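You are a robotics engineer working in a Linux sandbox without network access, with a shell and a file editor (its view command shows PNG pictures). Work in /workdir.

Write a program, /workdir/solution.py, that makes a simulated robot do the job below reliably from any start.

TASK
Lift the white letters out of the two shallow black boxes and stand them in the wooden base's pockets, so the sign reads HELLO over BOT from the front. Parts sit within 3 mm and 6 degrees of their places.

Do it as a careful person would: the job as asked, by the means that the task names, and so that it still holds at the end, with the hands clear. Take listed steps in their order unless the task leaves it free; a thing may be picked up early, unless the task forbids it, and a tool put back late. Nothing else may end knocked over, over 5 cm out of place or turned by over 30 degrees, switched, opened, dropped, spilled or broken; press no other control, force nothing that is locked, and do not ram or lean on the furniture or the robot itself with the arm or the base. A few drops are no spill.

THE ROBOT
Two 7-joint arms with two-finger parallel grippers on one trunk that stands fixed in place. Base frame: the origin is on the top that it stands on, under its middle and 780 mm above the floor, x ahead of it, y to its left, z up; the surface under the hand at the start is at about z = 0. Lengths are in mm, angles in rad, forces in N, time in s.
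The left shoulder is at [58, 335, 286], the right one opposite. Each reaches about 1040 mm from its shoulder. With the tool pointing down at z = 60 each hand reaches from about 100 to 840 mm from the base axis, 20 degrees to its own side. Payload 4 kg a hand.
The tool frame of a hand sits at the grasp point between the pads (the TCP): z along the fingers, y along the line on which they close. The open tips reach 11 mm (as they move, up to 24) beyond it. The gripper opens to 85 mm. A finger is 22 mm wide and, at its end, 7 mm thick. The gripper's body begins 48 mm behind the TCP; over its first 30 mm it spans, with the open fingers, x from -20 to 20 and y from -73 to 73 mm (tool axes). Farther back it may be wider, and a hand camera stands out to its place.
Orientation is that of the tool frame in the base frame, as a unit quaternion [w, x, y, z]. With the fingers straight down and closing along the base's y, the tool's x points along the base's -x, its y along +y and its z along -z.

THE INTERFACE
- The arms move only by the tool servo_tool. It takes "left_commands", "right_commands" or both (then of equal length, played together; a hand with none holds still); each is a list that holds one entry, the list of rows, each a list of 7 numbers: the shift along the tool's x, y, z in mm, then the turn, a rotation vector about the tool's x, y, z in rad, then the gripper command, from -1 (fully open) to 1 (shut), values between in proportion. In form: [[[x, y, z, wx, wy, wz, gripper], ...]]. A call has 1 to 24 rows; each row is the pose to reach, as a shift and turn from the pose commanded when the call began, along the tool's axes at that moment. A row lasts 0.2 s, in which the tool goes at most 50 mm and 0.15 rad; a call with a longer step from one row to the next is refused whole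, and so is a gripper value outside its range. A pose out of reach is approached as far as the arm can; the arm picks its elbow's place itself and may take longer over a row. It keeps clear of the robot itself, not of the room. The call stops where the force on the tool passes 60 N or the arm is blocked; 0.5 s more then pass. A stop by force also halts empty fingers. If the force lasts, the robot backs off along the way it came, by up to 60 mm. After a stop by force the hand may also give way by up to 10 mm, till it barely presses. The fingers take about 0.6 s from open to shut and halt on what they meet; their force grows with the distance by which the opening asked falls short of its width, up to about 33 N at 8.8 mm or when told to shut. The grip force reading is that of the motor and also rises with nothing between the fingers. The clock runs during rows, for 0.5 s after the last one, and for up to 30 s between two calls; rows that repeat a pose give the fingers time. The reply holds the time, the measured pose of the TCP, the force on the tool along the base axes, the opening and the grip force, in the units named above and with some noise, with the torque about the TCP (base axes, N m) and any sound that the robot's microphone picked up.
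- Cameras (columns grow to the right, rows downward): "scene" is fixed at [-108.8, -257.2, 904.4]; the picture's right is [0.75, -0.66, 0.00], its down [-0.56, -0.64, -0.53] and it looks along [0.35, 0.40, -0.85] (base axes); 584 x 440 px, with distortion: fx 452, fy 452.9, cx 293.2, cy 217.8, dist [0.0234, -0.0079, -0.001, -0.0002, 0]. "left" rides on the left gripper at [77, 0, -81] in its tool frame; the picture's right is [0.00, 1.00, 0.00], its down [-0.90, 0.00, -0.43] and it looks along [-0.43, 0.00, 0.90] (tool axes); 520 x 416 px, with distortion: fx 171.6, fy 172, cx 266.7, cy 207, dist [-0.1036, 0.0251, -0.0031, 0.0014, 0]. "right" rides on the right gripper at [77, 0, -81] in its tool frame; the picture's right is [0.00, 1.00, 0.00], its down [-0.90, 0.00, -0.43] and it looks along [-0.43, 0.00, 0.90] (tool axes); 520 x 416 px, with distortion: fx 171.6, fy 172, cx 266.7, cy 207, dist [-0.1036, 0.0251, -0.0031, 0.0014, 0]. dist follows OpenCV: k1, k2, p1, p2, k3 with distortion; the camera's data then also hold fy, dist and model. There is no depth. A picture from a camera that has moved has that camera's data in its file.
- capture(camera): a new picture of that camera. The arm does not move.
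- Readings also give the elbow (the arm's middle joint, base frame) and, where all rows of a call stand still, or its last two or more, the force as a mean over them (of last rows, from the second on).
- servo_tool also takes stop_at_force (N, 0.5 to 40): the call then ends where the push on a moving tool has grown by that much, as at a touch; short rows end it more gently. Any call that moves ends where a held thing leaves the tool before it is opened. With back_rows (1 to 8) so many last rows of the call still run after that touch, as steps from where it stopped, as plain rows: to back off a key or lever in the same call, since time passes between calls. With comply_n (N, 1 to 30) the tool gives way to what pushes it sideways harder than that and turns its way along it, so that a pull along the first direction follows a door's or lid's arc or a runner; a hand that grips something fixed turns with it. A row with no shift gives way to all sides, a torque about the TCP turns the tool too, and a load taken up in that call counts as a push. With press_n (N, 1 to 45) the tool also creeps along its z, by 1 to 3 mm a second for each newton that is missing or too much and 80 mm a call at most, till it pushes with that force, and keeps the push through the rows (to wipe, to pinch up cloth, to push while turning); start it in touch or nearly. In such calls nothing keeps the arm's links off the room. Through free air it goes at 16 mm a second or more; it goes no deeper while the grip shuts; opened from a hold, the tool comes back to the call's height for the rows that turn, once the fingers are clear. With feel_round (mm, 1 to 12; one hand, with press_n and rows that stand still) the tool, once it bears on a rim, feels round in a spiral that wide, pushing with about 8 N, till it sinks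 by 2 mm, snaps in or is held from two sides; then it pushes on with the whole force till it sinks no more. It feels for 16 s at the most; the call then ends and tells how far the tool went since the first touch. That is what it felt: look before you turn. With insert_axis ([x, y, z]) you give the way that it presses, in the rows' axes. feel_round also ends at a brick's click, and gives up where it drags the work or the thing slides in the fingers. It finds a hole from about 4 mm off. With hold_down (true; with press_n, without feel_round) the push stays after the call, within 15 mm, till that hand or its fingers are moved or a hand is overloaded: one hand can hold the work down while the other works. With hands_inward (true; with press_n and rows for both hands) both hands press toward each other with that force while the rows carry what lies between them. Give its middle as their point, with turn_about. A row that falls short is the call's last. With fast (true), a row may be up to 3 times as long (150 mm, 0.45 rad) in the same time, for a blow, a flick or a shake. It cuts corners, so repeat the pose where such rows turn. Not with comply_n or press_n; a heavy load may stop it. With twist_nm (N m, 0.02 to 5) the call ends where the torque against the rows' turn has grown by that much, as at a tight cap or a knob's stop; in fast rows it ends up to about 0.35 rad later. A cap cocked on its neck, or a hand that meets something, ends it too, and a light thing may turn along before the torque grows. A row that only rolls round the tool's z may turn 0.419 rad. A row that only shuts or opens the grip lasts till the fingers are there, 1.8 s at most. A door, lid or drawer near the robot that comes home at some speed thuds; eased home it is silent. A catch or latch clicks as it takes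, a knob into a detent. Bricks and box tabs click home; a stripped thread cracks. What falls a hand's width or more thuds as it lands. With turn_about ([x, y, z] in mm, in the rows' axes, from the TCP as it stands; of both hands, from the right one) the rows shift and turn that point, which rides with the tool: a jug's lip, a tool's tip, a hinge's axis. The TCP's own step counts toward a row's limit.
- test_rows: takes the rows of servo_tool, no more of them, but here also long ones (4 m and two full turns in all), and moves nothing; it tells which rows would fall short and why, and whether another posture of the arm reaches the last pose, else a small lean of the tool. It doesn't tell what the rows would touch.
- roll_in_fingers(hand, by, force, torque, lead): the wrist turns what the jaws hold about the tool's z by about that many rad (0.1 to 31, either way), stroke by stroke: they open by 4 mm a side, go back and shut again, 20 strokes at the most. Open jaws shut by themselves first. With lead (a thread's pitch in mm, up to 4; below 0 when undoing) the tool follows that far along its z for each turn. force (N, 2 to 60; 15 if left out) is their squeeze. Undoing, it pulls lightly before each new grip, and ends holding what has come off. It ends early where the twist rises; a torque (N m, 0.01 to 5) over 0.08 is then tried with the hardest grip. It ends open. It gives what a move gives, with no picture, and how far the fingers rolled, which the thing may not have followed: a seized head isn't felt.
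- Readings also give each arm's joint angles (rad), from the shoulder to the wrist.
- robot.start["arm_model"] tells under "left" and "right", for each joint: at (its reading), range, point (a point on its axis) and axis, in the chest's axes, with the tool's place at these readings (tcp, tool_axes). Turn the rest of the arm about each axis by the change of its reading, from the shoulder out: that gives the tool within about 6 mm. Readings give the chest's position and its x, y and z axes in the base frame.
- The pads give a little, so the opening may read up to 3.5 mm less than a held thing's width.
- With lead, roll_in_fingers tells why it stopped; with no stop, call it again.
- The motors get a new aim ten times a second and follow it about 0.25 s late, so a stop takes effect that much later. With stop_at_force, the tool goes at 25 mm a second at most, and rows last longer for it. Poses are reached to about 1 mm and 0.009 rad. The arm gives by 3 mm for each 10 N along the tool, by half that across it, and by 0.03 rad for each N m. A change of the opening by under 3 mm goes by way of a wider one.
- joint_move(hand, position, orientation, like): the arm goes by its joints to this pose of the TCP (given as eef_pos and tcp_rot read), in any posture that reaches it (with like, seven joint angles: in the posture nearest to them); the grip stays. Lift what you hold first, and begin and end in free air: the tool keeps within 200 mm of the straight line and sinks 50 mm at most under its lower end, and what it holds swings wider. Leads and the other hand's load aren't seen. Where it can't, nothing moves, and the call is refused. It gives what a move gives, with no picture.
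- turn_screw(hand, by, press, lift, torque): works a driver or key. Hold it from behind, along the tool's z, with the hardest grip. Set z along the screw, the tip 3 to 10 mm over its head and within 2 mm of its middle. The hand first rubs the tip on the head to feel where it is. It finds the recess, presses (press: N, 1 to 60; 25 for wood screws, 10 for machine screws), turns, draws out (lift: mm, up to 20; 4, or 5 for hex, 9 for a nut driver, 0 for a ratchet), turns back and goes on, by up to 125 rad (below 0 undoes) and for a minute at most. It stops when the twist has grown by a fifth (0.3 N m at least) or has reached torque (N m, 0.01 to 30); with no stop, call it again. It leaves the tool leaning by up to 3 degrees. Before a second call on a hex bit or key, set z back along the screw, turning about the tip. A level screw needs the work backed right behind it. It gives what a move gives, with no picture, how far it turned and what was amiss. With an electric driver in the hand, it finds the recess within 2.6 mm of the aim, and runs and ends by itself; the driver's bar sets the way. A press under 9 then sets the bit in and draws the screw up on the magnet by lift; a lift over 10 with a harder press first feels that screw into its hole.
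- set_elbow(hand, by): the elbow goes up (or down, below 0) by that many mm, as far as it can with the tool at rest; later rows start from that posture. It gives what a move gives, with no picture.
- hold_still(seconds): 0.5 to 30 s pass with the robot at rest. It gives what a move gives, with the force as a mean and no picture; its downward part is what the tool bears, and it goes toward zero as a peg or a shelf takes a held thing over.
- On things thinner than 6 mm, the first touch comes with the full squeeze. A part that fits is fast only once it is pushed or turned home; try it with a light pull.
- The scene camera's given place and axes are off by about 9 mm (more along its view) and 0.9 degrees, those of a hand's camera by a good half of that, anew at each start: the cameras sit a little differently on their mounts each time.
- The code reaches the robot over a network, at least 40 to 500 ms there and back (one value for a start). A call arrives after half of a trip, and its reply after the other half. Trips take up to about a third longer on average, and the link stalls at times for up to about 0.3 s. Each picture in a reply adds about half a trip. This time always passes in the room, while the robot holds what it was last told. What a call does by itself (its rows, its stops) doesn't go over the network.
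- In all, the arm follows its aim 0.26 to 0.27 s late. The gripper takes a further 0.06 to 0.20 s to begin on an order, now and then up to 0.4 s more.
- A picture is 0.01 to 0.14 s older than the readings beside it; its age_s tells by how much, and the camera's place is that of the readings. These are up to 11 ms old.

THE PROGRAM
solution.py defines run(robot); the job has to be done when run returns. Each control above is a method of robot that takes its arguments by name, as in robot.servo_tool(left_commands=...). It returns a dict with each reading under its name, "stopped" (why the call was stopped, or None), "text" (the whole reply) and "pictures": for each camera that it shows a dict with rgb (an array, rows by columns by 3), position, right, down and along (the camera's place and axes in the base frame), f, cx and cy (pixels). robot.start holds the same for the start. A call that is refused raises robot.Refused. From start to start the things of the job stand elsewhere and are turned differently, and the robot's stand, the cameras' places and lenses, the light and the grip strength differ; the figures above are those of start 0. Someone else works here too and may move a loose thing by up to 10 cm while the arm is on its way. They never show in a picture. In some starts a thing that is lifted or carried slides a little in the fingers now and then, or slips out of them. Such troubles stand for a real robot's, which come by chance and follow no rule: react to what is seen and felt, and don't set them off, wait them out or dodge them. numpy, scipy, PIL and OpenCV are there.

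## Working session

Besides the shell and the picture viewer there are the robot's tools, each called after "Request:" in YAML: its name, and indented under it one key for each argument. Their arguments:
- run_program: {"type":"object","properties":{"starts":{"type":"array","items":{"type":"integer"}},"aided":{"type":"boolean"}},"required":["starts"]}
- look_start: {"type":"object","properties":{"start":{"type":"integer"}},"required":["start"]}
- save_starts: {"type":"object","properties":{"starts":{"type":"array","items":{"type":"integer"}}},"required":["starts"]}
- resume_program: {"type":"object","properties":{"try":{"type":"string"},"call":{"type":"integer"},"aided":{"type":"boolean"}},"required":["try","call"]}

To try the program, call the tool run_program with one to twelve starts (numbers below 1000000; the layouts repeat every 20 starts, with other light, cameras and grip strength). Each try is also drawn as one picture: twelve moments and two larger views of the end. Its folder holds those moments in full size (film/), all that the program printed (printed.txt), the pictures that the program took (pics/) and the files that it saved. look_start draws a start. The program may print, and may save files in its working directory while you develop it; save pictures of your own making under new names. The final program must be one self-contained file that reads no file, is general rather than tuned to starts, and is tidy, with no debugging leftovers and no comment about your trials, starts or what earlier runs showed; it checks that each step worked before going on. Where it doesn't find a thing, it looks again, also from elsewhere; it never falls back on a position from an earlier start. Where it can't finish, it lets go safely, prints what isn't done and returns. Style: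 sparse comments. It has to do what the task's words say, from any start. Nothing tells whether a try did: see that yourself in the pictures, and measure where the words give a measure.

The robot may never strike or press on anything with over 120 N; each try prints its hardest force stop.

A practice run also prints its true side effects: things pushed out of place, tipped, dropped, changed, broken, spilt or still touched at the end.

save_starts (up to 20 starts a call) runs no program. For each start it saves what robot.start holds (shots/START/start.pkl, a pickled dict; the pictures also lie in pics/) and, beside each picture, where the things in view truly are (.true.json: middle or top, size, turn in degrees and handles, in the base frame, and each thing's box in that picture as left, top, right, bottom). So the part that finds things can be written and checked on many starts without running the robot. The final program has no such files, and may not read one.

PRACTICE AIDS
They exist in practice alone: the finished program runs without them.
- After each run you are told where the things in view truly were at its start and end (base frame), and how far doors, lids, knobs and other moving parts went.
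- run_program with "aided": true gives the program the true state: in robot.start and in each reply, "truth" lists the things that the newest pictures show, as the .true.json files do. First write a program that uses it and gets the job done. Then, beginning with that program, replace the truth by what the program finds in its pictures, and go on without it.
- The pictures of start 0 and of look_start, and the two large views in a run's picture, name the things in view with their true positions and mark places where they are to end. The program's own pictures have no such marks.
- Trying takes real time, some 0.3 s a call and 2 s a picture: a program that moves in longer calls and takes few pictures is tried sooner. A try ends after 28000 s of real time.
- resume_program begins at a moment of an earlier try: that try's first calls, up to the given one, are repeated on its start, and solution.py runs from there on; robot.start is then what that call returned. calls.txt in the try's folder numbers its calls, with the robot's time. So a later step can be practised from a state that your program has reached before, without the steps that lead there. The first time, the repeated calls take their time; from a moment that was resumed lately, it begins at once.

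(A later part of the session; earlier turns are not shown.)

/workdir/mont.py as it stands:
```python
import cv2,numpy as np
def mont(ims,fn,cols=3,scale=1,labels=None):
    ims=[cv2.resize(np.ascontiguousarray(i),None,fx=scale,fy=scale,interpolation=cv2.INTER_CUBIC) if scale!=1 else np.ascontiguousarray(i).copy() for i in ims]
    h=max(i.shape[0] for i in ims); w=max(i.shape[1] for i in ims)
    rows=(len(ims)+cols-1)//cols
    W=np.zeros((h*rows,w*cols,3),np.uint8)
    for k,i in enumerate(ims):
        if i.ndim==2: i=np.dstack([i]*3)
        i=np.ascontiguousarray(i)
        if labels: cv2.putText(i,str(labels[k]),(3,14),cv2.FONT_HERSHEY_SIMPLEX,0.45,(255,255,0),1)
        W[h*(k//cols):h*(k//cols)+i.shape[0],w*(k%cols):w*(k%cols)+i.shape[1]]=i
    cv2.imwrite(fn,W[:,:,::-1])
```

```bash
cd /workdir; grep -v want runs/004_start10/printed.txt | cut -c1-170 | head -62
```

```text
go left [458. -42. 420.] err [-0.2  0.5  0.8] [0. 0. 0.] None [ 0.79  0.62  0.11  0.61 -0.07  1.91  2.42] 1.4 84.9
go right [ 433. -629.  420.] err [ 0.8 -1.  -0.1] [ 0. -2.  0.] None [-0.47  0.42  0.39  0.98 -0.16  1.77 -2.35] 3.1 85.4
jm right [ 210. -560.  480.] err [ 0.3 -0.5 -0.3] [-0. -3. -4.] None [-0.95 -0.07  0.04  1.37  0.    1.84  2.39] 18.0 85.4
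jm left [210. 560. 480.] err [ 233.7 -137.9   -2. ] [ -14.  -10. -755.] stopped (left hand): the arm was blocked; the commanded pose is now the measured one [-0.21  0.22 
jm left [183. 252. 300.] err [-0.1  0.  -0.4] [ 0.  0. -4.] None [ 0.51 -0.39 -0.02  2.17 -0.01  1.36 -0.53] 33.4 84.9
go left [183. 252. 300.] err [-0.1  0.  -0.4] [ 0.  0. -4.] None [ 0.51 -0.39 -0.02  2.17 -0.01  1.36 -0.53] 35.8 84.9
jm left [243. 302. 190.] err [-0.3 -0.3  0.5] [0. 3. 3.] None [ 0.21 -0.13  0.06  2.4   0.01  0.87  1.41] 42.7 84.9
jm left [208. 287. 190.] err [0.1 0.1 0.1] [ 4. -2. -0.] None [ 0.24 -0.22 -0.03  2.47 -0.    0.89  0.52] 47.1 84.9
jm left [193. 252. 190.] err [0.3 0.3 0. ] [ 2.  2. -2.] None [ 0.5  -0.21 -0.02  2.46 -0.    0.9  -0.51] 52.0 84.9
jm left [208. 217. 190.] err [-0.1 -0.2  0.1] [ 3.  3. -4.] None [ 0.58 -0.12 -0.06  2.4  -0.01  0.87 -1.42] 56.5 84.9
jm left [243. 202. 190.] err [0. 0. 0.] [-1.  4.  0.] None [ 0.5  -0.03 -0.1   2.32 -0.01  0.85 -2.16] 60.5 84.9
jm left [243. 262. 145.] err [ 0.1  0.  -0.5] [ 4. -1. -3.] None [ 0.8   0.26 -0.03  2.33  0.38  0.92  0.45] 69.9 84.9
jm left [236. 259. 145.] err [ 0.3 -0.3 -0.4] [-1. -4.  1.] None [ 0.54  0.33 -0.    2.21  0.12  1.03  0.15] 72.6 84.9
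jm left [233. 252. 145.] err [ 0.3 -0.1  0.2] [ 3. -1.  3.] None [ 0.24  0.33 -0.01  2.21 -0.12  1.03 -0.17] 75.3 84.9
jm left [236. 245. 145.] err [-0.2  0.2 -0.1] [-2.  2.  4.] None [-0.03  0.25  0.    2.34 -0.38  0.91 -0.47] 78.0 84.9
jm left [243. 242. 145.] err [0.  0.2 0.2] [-1.  2.  1.] None [-1.34  0.58 -1.53  2.53  0.3   0.53 -1.99] 84.3 84.9
jm left [183. 252. 260.] err [ 0.1  0.1 -0.2] [ 4. -2.  2.] None [ 0.52 -0.36 -0.03  2.29 -0.01  1.21 -0.54] 90.8 84.9
jm left [215. -20. 230.] err [-0.3 -0.2  0. ] [ 1. -4.  0.] None [ 1.11  0.26 -0.05  1.82  0.02  1.06  0.4 ] 95.4 84.9
jm left [215. -30. 150.] err [-0.3 -0.7 -0.2] [-0. -3.  0.] None [ 1.12  0.4  -0.06  1.93  0.04  0.82  0.37] 97.9 84.9
jm left [180. -35. 230.] err [-0.4 -0.5  0.4] [-3. -1. -3.] None [ 1.26  0.26  0.02  1.82 -0.    1.06 -0.46] 102.2 84.9
jm left [187. -42. 150.] err [ 0.5 -0.7  0.1] [-3. -1. -3.] None [ 1.24  0.4   0.01  1.93 -0.    0.82 -0.45] 104.8 84.9
jm left [165. -70. 230.] err [-0.6 -0.2  0. ] [-2.  2. -4.] None [ 1.31  0.33 -0.01  1.73 -0.    1.09 -1.31] 109.1 84.9
jm left [175. -70. 150.] err [ 0.3 -0.4  0. ] [-2.  2. -4.] None [ 1.28  0.44 -0.01  1.85  0.    0.85 -1.28] 111.6 84.9
jm left [250. -35. 230.] err [-0.2 -0.3 -0.1] [-4.  0.  3.] None [ 1.06  0.32 -0.03  1.73  0.01  1.09  1.26] 120.8 84.9
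jm left [243. -42. 150.] err [-0.2  0.1  0. ] [-2. -1.  3.] None [ 1.08  0.44 -0.04  1.85  0.02  0.85  1.22] 123.4 84.9
jm left [265. -70. 230.] err [-0.3 -0.1  0.4] [-2.  0.  0.] None [ 1.09  0.4  -0.    1.61  0.    1.13  2.05] 127.6 84.9
jm left [255. -70. 150.] err [-0.1  0.5 -0.2] [0. 0. 0.] None [ 1.1   0.5  -0.03  1.75  0.02  0.89  2.01] 130.1 84.9
jm left [215. -20. 200.] err [-0.3  0.5  0.5] [-3.  0. -6.] None [ 1.13  0.3  -0.02  1.88  0.01  0.96  0.42] 136.6 84.9
jm left [ 235. -160.  130.] err [ 0.5 -0.1 -0.7] [0. 0. 6.] None [1.23 0.67 0.   1.5  0.   0.97 0.34] 139.3 84.9
go left [ 235. -160.  120.] err [0.1 0.7 0.6] [-3.  0.  6.] None [ 1.22  0.68 -0.    1.52  0.    0.95  0.34] 141.4 84.9
go left [ 237. -160.  120.] err [0.4 0.2 0.6] [-3.  0.  6.] None [ 1.22  0.68 -0.    1.51  0.    0.95  0.34] 142.7 84.9
go left [ 238. -160.  120.] err [ 0.2 -0.5 -0.7] [-3.  0.  6.] None [ 1.22  0.68 -0.    1.51  0.    0.95  0.35] 144.1 84.9
go left [ 238. -160.  120.] err [ 0.1 -0.5 -0.5] [-3.  0.  6.] None [ 1.22  0.68 -0.    1.51  0.    0.95  0.35] 146.0 84.9
go left [ 235. -160.  130.] err [-0.2 -0.1 -0.6] [-3.  0. -3.] None [ 1.22  0.67 -0.01  1.5   0.    0.97  0.35] 147.4 84.9
jm left [235. -30. 130.] err [-0.3  0.6  0.2] [-3.  0. -3.] None [ 1.09  0.45 -0.03  1.93  0.02  0.77  0.44] 149.6 84.9
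go left [235. -30. 120.] err [-0.3  0.5  0.4] [ 0.  0. -3.] None [ 1.09  0.46 -0.03  1.94  0.02  0.74  0.44] 151.6 84.9
go left [237. -30. 120.] err [-0.7  0.6  0.2] [-3.  0. -3.] None [ 1.09  0.46 -0.03  1.94  0.02  0.74  0.44] 153.0 84.9
go left [238. -30. 120.] err [-0.4  0.8  0.2] [-3.  0. -3.] None [ 1.09  0.47 -0.03  1.94  0.02  0.74  0.45] 154.4 84.9
go left [238. -30. 120.] err [-0.4  0.8  0.3] [-3.  0. -3.] None [ 1.09  0.47 -0.03  1.94  0.02  0.74  0.45] 156.4 84.9
go left [235. -30. 130.] err [-0.4  0.7 -0.1] [-3.  0. -3.] None [ 1.09  0.45 -0.03  1.93  0.02  0.77  0.44] 157.7 84.9
jm left [235. 100. 130.] err [0.2 0.2 0.2] [-3.  0. -3.] None [ 0.88  0.25 -0.04  2.26  0.01  0.63  0.64] 159.8 84.9
go left [235. 100. 120.] err [-0.5  0.4 -1. ] [ 0.  0. -3.] None [ 0.88  0.28 -0.04  2.28  0.02  0.58  0.64] 161.8 84.9
go left [237. 100. 120.] err [-0.3  0.2 -0.7] [-3.  0. -1.] None [ 0.88  0.28 -0.04  2.28  0.02  0.59  0.64] 163.2 84.9
go left [238. 100. 120.] err [0.  0.1 0.1] [-3.  0. -1.] None [ 0.87  0.28 -0.04  2.27  0.02  0.59  0.65] 164.6 84.9
go left [238. 100. 120.] err [-0.1  0.2  0. ] [-3.  0. -1.] None [ 0.87  0.28 -0.04  2.27  0.02  0.59  0.65] 166.6 84.9
go left [235. 100. 130.] err [0.1 0.  0.4] [-3.  0. -3.] None [ 0.88  0.25 -0.04  2.26  0.02  0.63  0.64] 168.0 84.9
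jm left [215. -20. 260.] err [-0.6  0.  -0.4] [ 0.  0. -3.] None [ 1.14  0.23 -0.01  1.76  0.    1.16  0.42] 170.7 84.9
refused left [ 190. -357.  200.] [ 1.38  1.21  0.    0.11 -0.    1.82  0.66] it found no way there; nothing moved
jm left [215. -20. 300.] err [ 0.   0.1 -0.2] [-3.  0. -3.] None [ 1.14  0.19 -0.02  1.67  0.    1.28  0.42] 173.3 84.9
jm left [206. 304. 220.] err [ 0.   0.9 -0.1] [ 0. -2. -1.] None [0.95 0.09 0.06 2.3  0.34 1.28 0.43] 176.7 84.9
TEST left [206, 304, 90] every row is in reach {'stopped': None, 'every row is in reach': '', 'pictures': {}}
jm left [206. 304. 220.] err [ 0.2  0.2 -0.3] [-0.  0.  1.] None [ 0.96  0.09  0.08  2.29  0.34  1.28 -2.71] 187.4 84.9
TEST left [206, 304, 90] every row is in reach {'stopped': None, 'every row is in reach': '', 'pictures': {}}
jm left [206. 304. 220.] err [ 0.3 -0.3  0.2] [ 4.  1. -4.] None [-0.81 -0.04  0.02  2.43 -0.44  1.22  2.59] 204.3 84.9
TEST left [206, 304, 90] left hand would fall short: row 1 (row 1: joint 4 at its end (1 is at the shoulder); short by 72.0 mm and 0.0 rad; no clear posture reaches the l
jm left [210. 560. 480.] err [-0.5  0.2 -0.3] [-3. -3.  2.] None [-0.84 -0.07  0.15  1.37  0.01  1.84  2.38] 208.6 84.9
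jm right [ 172. -418.  300.] err [ 0.2 -0.6 -0.1] [2. 2. 4.] None [-0.72 -0.4  -0.02  2.17 -0.01  1.37  0.7 ] 214.7 85.4
go right [ 172. -418.  300.] err [-0.4  0.3  0.2] [2. 2. 4.] None [-0.72 -0.4  -0.02  2.18 -0.01  1.37  0.7 ] 217.1 85.4
jm right [ 232. -368.  190.] err [-0.4  0.4 -0.3] [0. 3. 0.] None [-0.24 -0.15 -0.02  2.42 -0.    0.87 -1.35] 224.1 85.4
jm right [ 197. -383.  190.] err [-0.1  0.  -0.8] [ 4. -2. -0.] None [-0.35 -0.24  0.03  2.48  0.    0.9  -0.41] 228.7 85.4
jm right [ 182. -418.  190.] err [-0.1  0.5  0. ] [ 4. -0. -4.] None [-0.64 -0.23  0.    2.47 -0.    0.9   0.64] 233.5 85.4
jm right [ 197. -453.  190.] err [ 0.1 -0.5  0.2] [ 3. -3. -4.] None [-0.65 -0.13  0.09  2.41  0.01  0.87  1.51] 237.9 85.4
```

View /workdir/runs/004_start10/film.png

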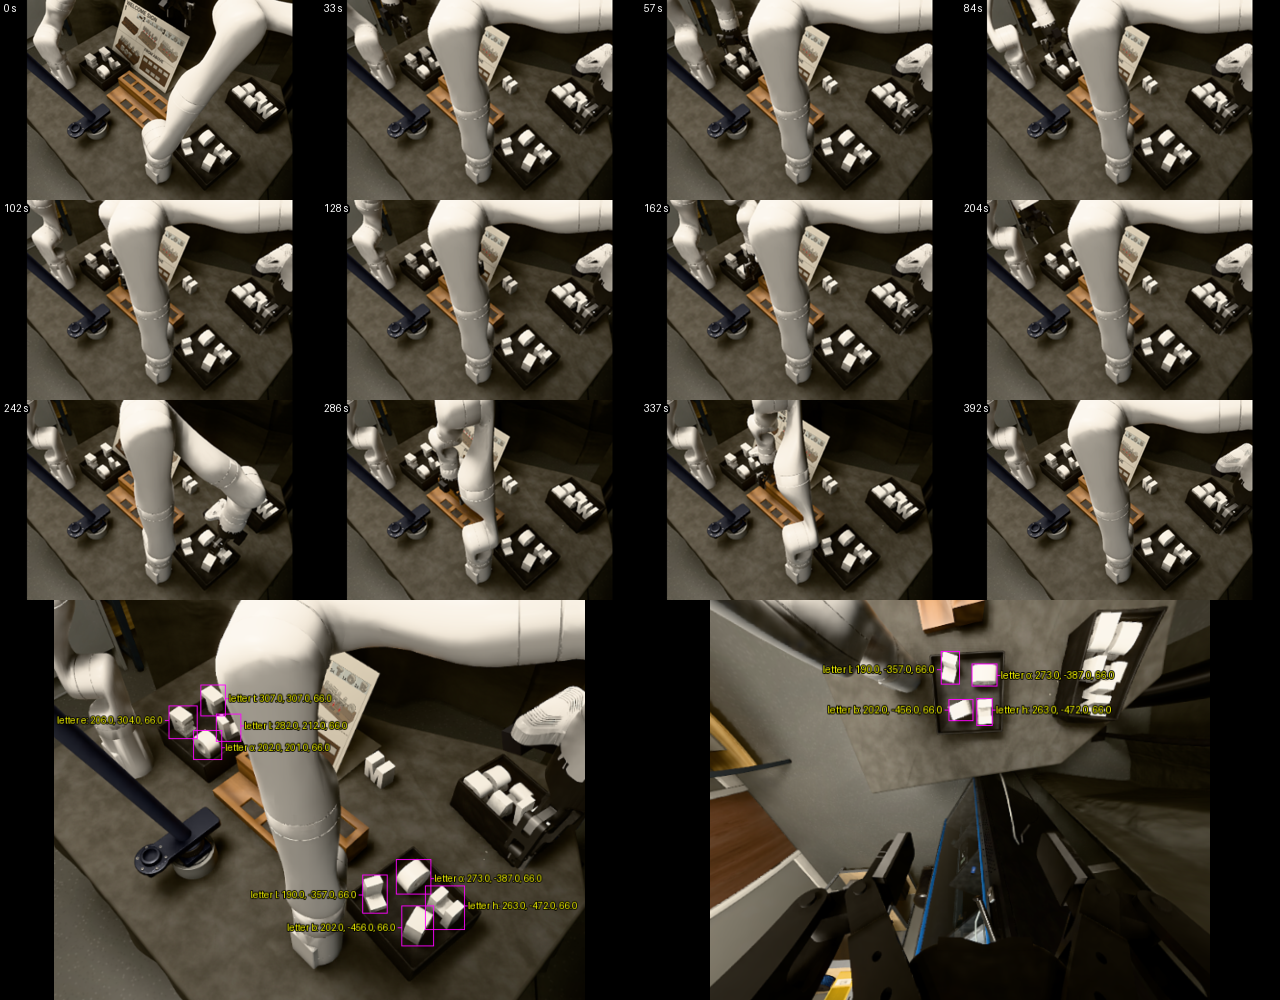

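```bash
cd /workdir; grep -n -B1 blocked runs/004_start10/printed.txt; grep -n refused runs/004_start10/printed.txt; python3 -c "
import pickle
from mont import mont
L=pickle.load(open('runs/004_start10/log.pkl','rb'))
print(L[0][2]['state']['text'])
print([(i,l[0],l[1]) for i,l in enumerate(L)])
pk=[i for i,l in enumerate(L) if l[0] in('park','cross')]
mont([L[i][2]['pictures'][L[i][1]]['rgb'] for i in pk],'v/a.png',labels=pk)
"
```

```text
5-   want [-1.   -0.07  0.    1.37 -0.    1.84  2.39] 2.527334621618138e-06
6:jm left [210. 560. 480.] err [ 233.7 -137.9   -2. ] [ -14.  -10. -755.] stopped (left hand): the arm was blocked; the commanded pose is now the measured one [-0.21  0.22  0.07  1.05 -0.03  1.87  2.41] 21.8 84.9
77:refused left [ 190. -357.  200.] [ 1.38  1.21  0.    0.11 -0.    1.82  0.66] it found no way there; nothing moved
112:refused right [ 232. -428.  145.] [0.18 0.08 0.   2.59 0.71 0.69 0.78] it found no way there; nothing moved
173:refused right [ 190. -357.  220.] [-1.33 -0.03  0.    2.45 -0.42  1.25  2.67] it found no way there; nothing moved
time_s: 21.8
left_eef_pos: [443.7, 422.1, 478.0]
left_tcp_rot: [-0.002, -0.475, 0.88, -0.008]
left_contact_force: [0.5, 0.5, 0.3]
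left_torque: [0.02, 0.04, -0.04]
left_gripper_width: 84.9
left_grasp_force: 0.0
left_joint angles: [-0.208, 0.223, 0.065, 1.052, -0.031, 1.866, 2.412]
left_elbow: [149.8, 353.4, 695.6]
right_eef_pos: [210.5, -560.3, 479.7]
right_tcp_rot: [0.001, 0.767, 0.641, 0.001]
right_contact_force: [0.2, 0.1, 0.3]
right_torque: [-0.01, -0.03, 0.03]
right_gripper_width: 85.4
right_grasp_force: 0.1
right_joint angles: [-0.951, -0.068, 0.042, 1.37, 0.002, 1.84, 2.386]
right_elbow: [37.2, -311.6, 706.2]
the left forearm leant on something, up to 23 N
chest position: [-0.0, -0.0, 285.9]
chest axes: [[1.0, 0.0001, 0.0], [-0.0001, 1.0, 0.0], [0.0, 0.0, 1.0]]
stops so far: 1
stopped (left hand): the arm was blocked; the commanded pose is now the measured one
[(0, 'park', 'left'), (1, 'park', 'right'), (2, 'park', 'scene'), (3, 'box', 'left'), (4, 'box', 'left'), (5, 'box', 'left'), (6, 'box', 'left'), (7, 'box', 'left'), (8, 'box', 'left'), (9, 'side', 'left'), (10, 'side', 'left'), (11, 'side', 'left'), (12, 'side', 'left'), (13, 'side', 'left'), (14, 'box', 'left'), (15, 'base', 'left'), (16, 'base', 'left'), (17, 'base', 'left'), (18, 'base', 'left'), (19, 'base', 'left'), (20, 'base', 'left'), (21, 'base', 'left'), (22, 'base', 'left'), (23, 'base', 'left'), (24, 'base', 'left'), (25, 'base', 'left'), (26, 'base', 'left'), (27, 'base', 'left'), (28, 'base', 'left'), (29, 'base', 'left'), (30, 'base', 'left'), (31, 'box', 'right'), (32, 'box', 'right'), (33, 'box', 'right'), (34, 'box', 'right'), (35, 'box', 'right'), (36, 'box', 'right'), (37, 'side', 'right'), (38, 'side', 'right'), (39, 'side', 'right'), (40, 'side', 'right'), (41, 'box', 'right'), (42, 'base', 'right'), (43, 'base', 'right'), (44, 'base', 'right'), (45, 'base', 'right'), (46, 'base', 'right'), (47, 'base', 'right'),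 (48, 'base', 'right'), (49, 'base', 'right'), (50, 'base', 'right'), (51, 'base', 'right'), (52, 'base', 'right'), (53, 'base', 'right'), (54, 'base', 'right'), (55, 'base', 'right'), (56, 'base', 'right'), (57, 'cross', 'right'), (58, 'cross', 'scene'), (59, 'cross', 'right'), (60, 'base', 'right')]
```

View /workdir/v/a.png

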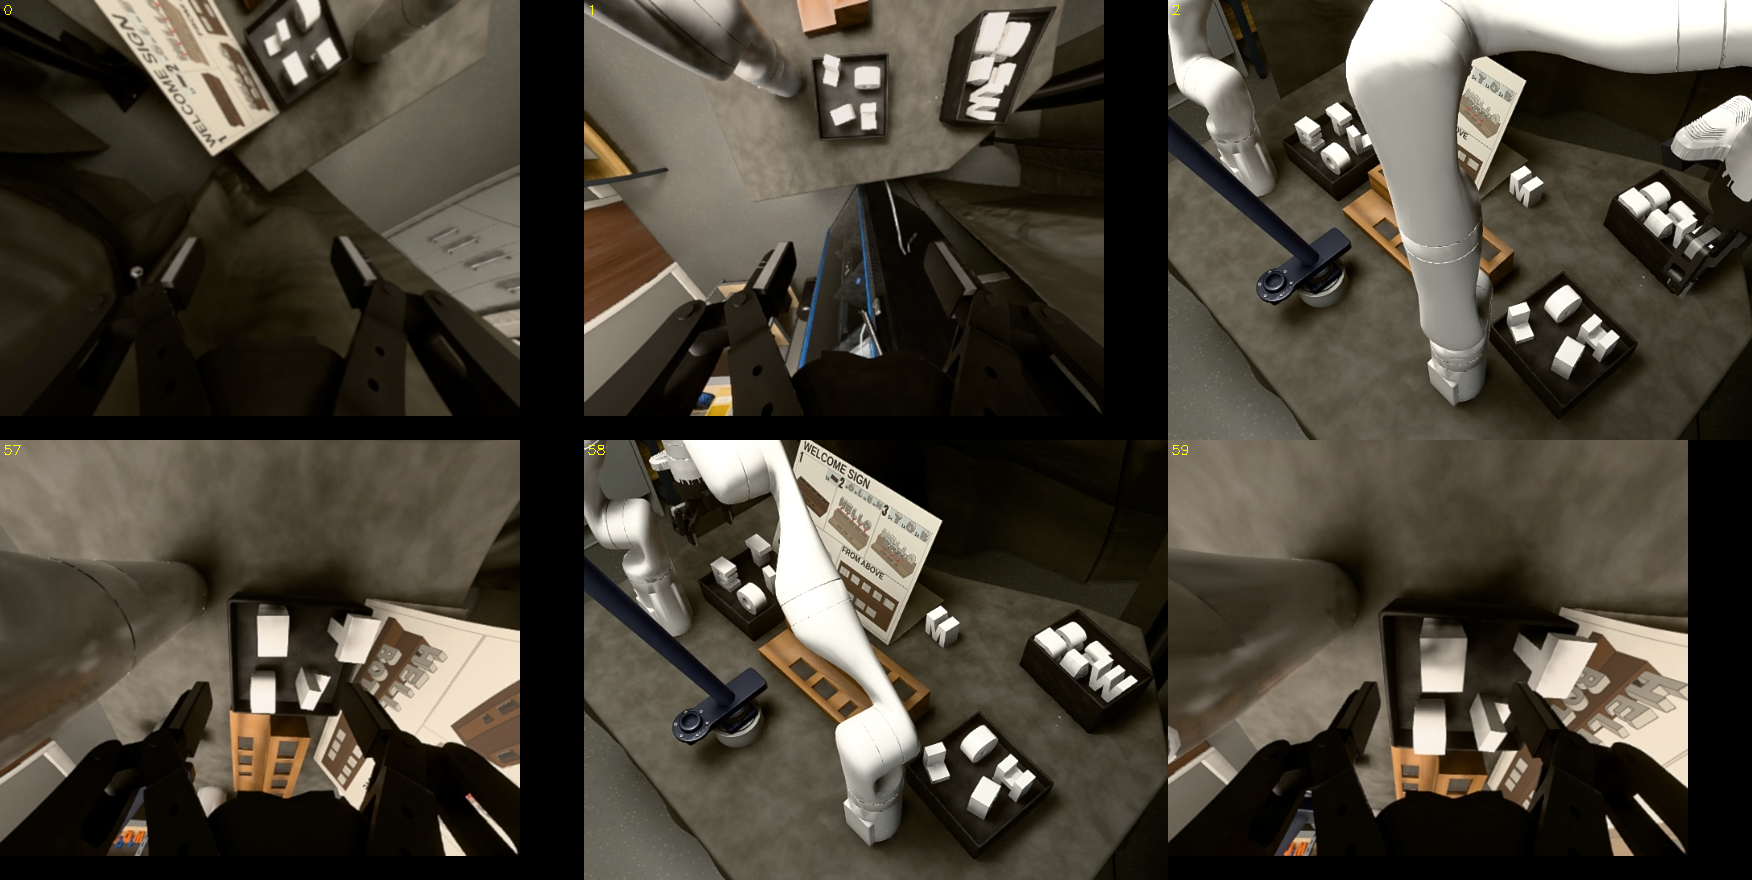

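```bash
cd /workdir; cat > cam.py <<'E'
import numpy as np, cv2
def cam_of(p):
    R=np.array([p['right'],p['down'],p['along']],float); U,_,V=np.linalg.svd(R); R=U@V
    return R,np.array(p['position'],float)
def project(p,X,R=None,c=None):
    if R is None: R,c=cam_of(p)
    Y=(X-c)@R.T; z=np.maximum(Y[...,2],1e-3); x=Y[...,0]/z; y=Y[...,1]/z
    k1,k2,p1,p2,k3=p['dist']; r2=x*x+y*y; d=1+r2*(k1+r2*(k2+r2*k3))
    return np.stack([p['f']*(x*d+2*p1*x*y+p2*(r2+2*x*x))+p['cx'],p['fy']*(y*d+p1*(r2+2*y*y)+2*p2*x*y)+p['cy']],-1)
def rays(p,uv,R=None):
    if R is None: R,c=cam_of(p)
    K=np.array([[p['f'],0,p['cx']],[0,p['fy'],p['cy']],[0,0,1]])
    n=cv2.undistortPointsIter(np.array(uv,float).reshape(-1,1,2),K,np.array(p['dist']),None,None,(3,40,1e-8)).reshape(-1,2)
    d=np.c_[n,np.ones(len(n))]@R
    return d/np.linalg.norm(d,axis=1)[:,None]
E
python3 -c "
import pickle,json
from cam import *
from mont import mont
B={0:(265,130),2:(315,130),8:(315,-20),10:(215,-70),16:(315,-20),4:(315,-70)}
ims=[]
def top(p,b):
    g=np.mgrid[900:-700:-3,1000:-1000:-3]; X=np.dstack([g[0]+b[0],g[1]+b[1],0*g[0]]).astype(float)
    uv=project(p,X).astype(np.float32); im=cv2.remap(p['rgb'],uv[...,0],uv[...,1],cv2.INTER_LINEAR)
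    im=(255*(im/255.)**0.5).astype(np.uint8)
    for v in range(-600,900,200): cv2.line(im,(0,(900-v)//3),(667,(900-v)//3),(255,0,0) if v==0 else (0,120,120))
    for v in range(-800,1000,200): cv2.line(im,((1000-v)//3,0),((1000-v)//3,533),(255,0,0) if v==0 else (0,120,120))
    return im
for s in (0,2,8,16):
    ims.append(top(pickle.load(open(f'shots/{s}/start.pkl','rb'))['pictures']['scene'],B[s]))
L=pickle.load(open('runs/004_start10/log.pkl','rb'))
ims+= [top(L[0][2]['pictures']['left'],B[10]),top(L[1][2]['pictures']['right'],B[10])]
mont(ims,'v/a.png')
"
```

```text
(no output)
```

View /workdir/v/a.png

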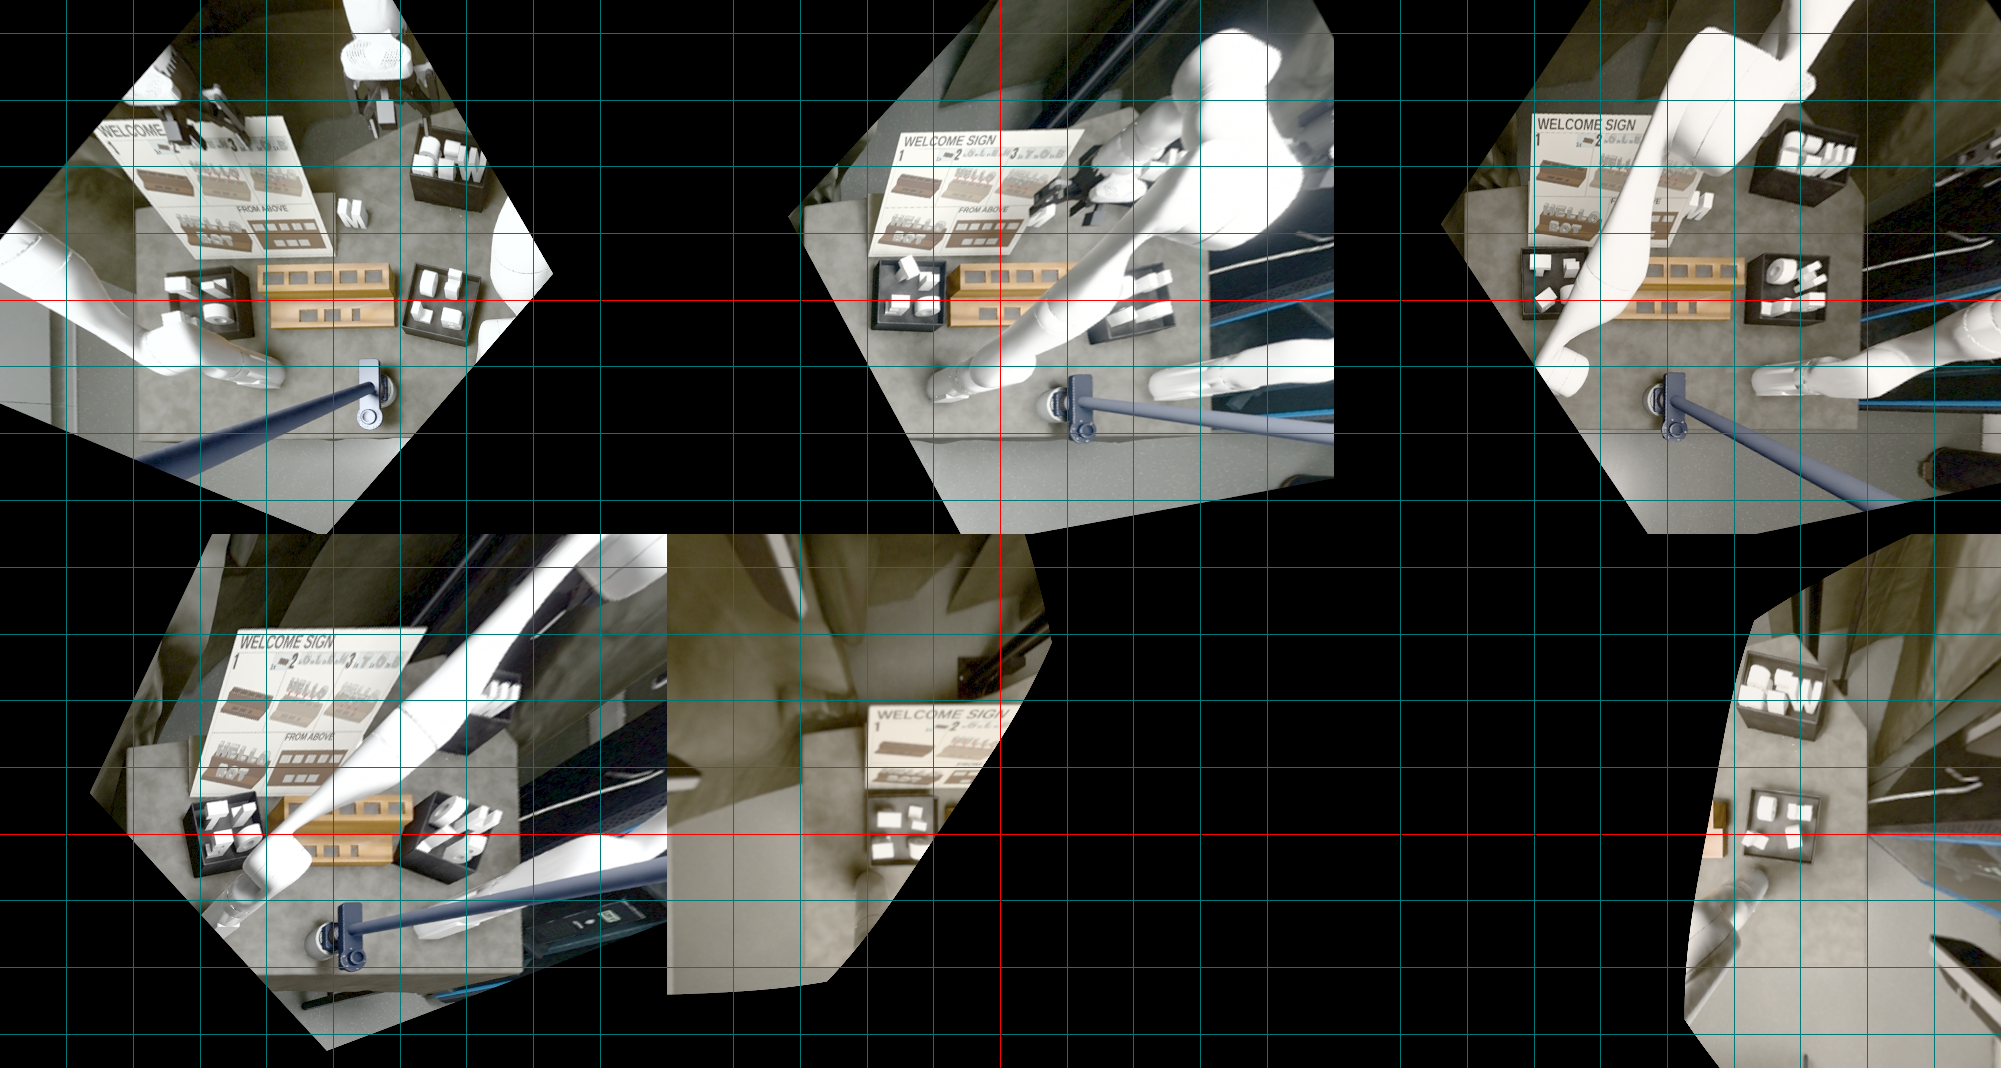

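```bash
cd /workdir; python3 -c "
import pickle,numpy as np
from mont import mont
L=pickle.load(open('runs/004_start10/log.pkl','rb'))
pk=[i for i,l in enumerate(L) if l[0] in('side',)]
mont([L[i][2]['pictures'][L[i][1]]['rgb'][70:310,120:410] for i in pk],'v/a.png',labels=pk,scale=2)
"
```

```text
(no output)
```

View /workdir/v/a.png

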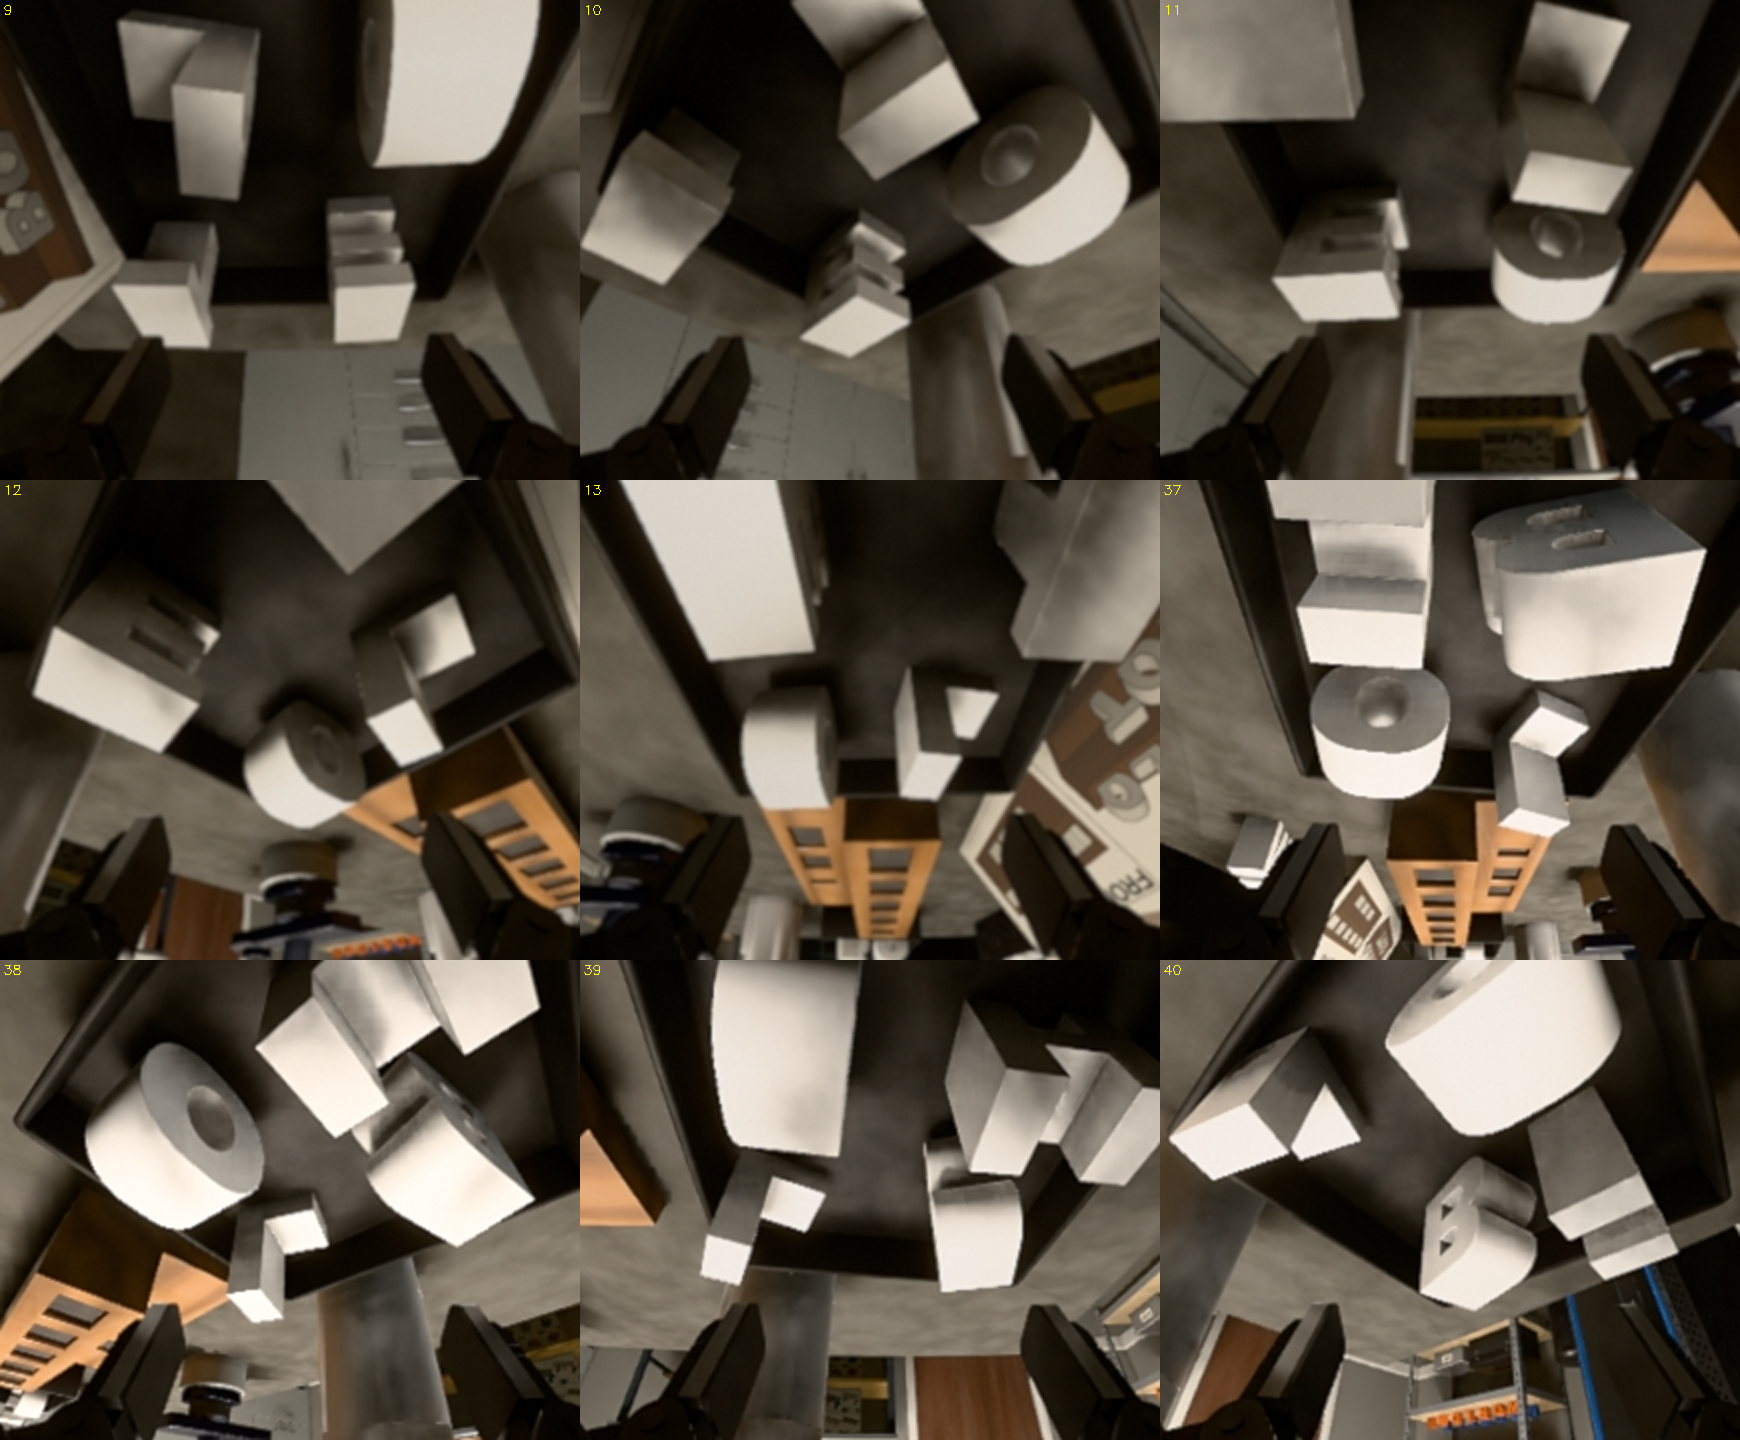

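```bash
cd /workdir; python3 -c "
import pickle,json
from cam import *
from mont import mont
L=pickle.load(open('runs/004_start10/log.pkl','rb'))
b=(215,-70)
def top(p,z):
    g=np.mgrid[100:-100:-.5,-200:200:.5]; X=np.dstack([g[0]+b[0],-g[1]+b[1],z+0*g[0]]).astype(float)
    uv=project(p,X).astype(np.float32); im=cv2.remap(p['rgb'],uv[...,0],uv[...,1],cv2.INTER_CUBIC)
    for v in range(-100,100,20): cv2.line(im,(0,(100-v)*2),(800,(100-v)*2),(255,0,0) if v==0 else (0,120,120))
    for v in range(-200,200,20): cv2.line(im,((200+v)*2,0),((200+v)*2,400),(255,0,0) if v==0 else (0,120,120))
    return im
g=lambda i:L[i][2]['pictures'][L[i][1]]
mont([top(g(i),z) for i in (47,51,42) for z in (76,18)],'v/a.png',cols=2)
"
```

```text
(no output)
```

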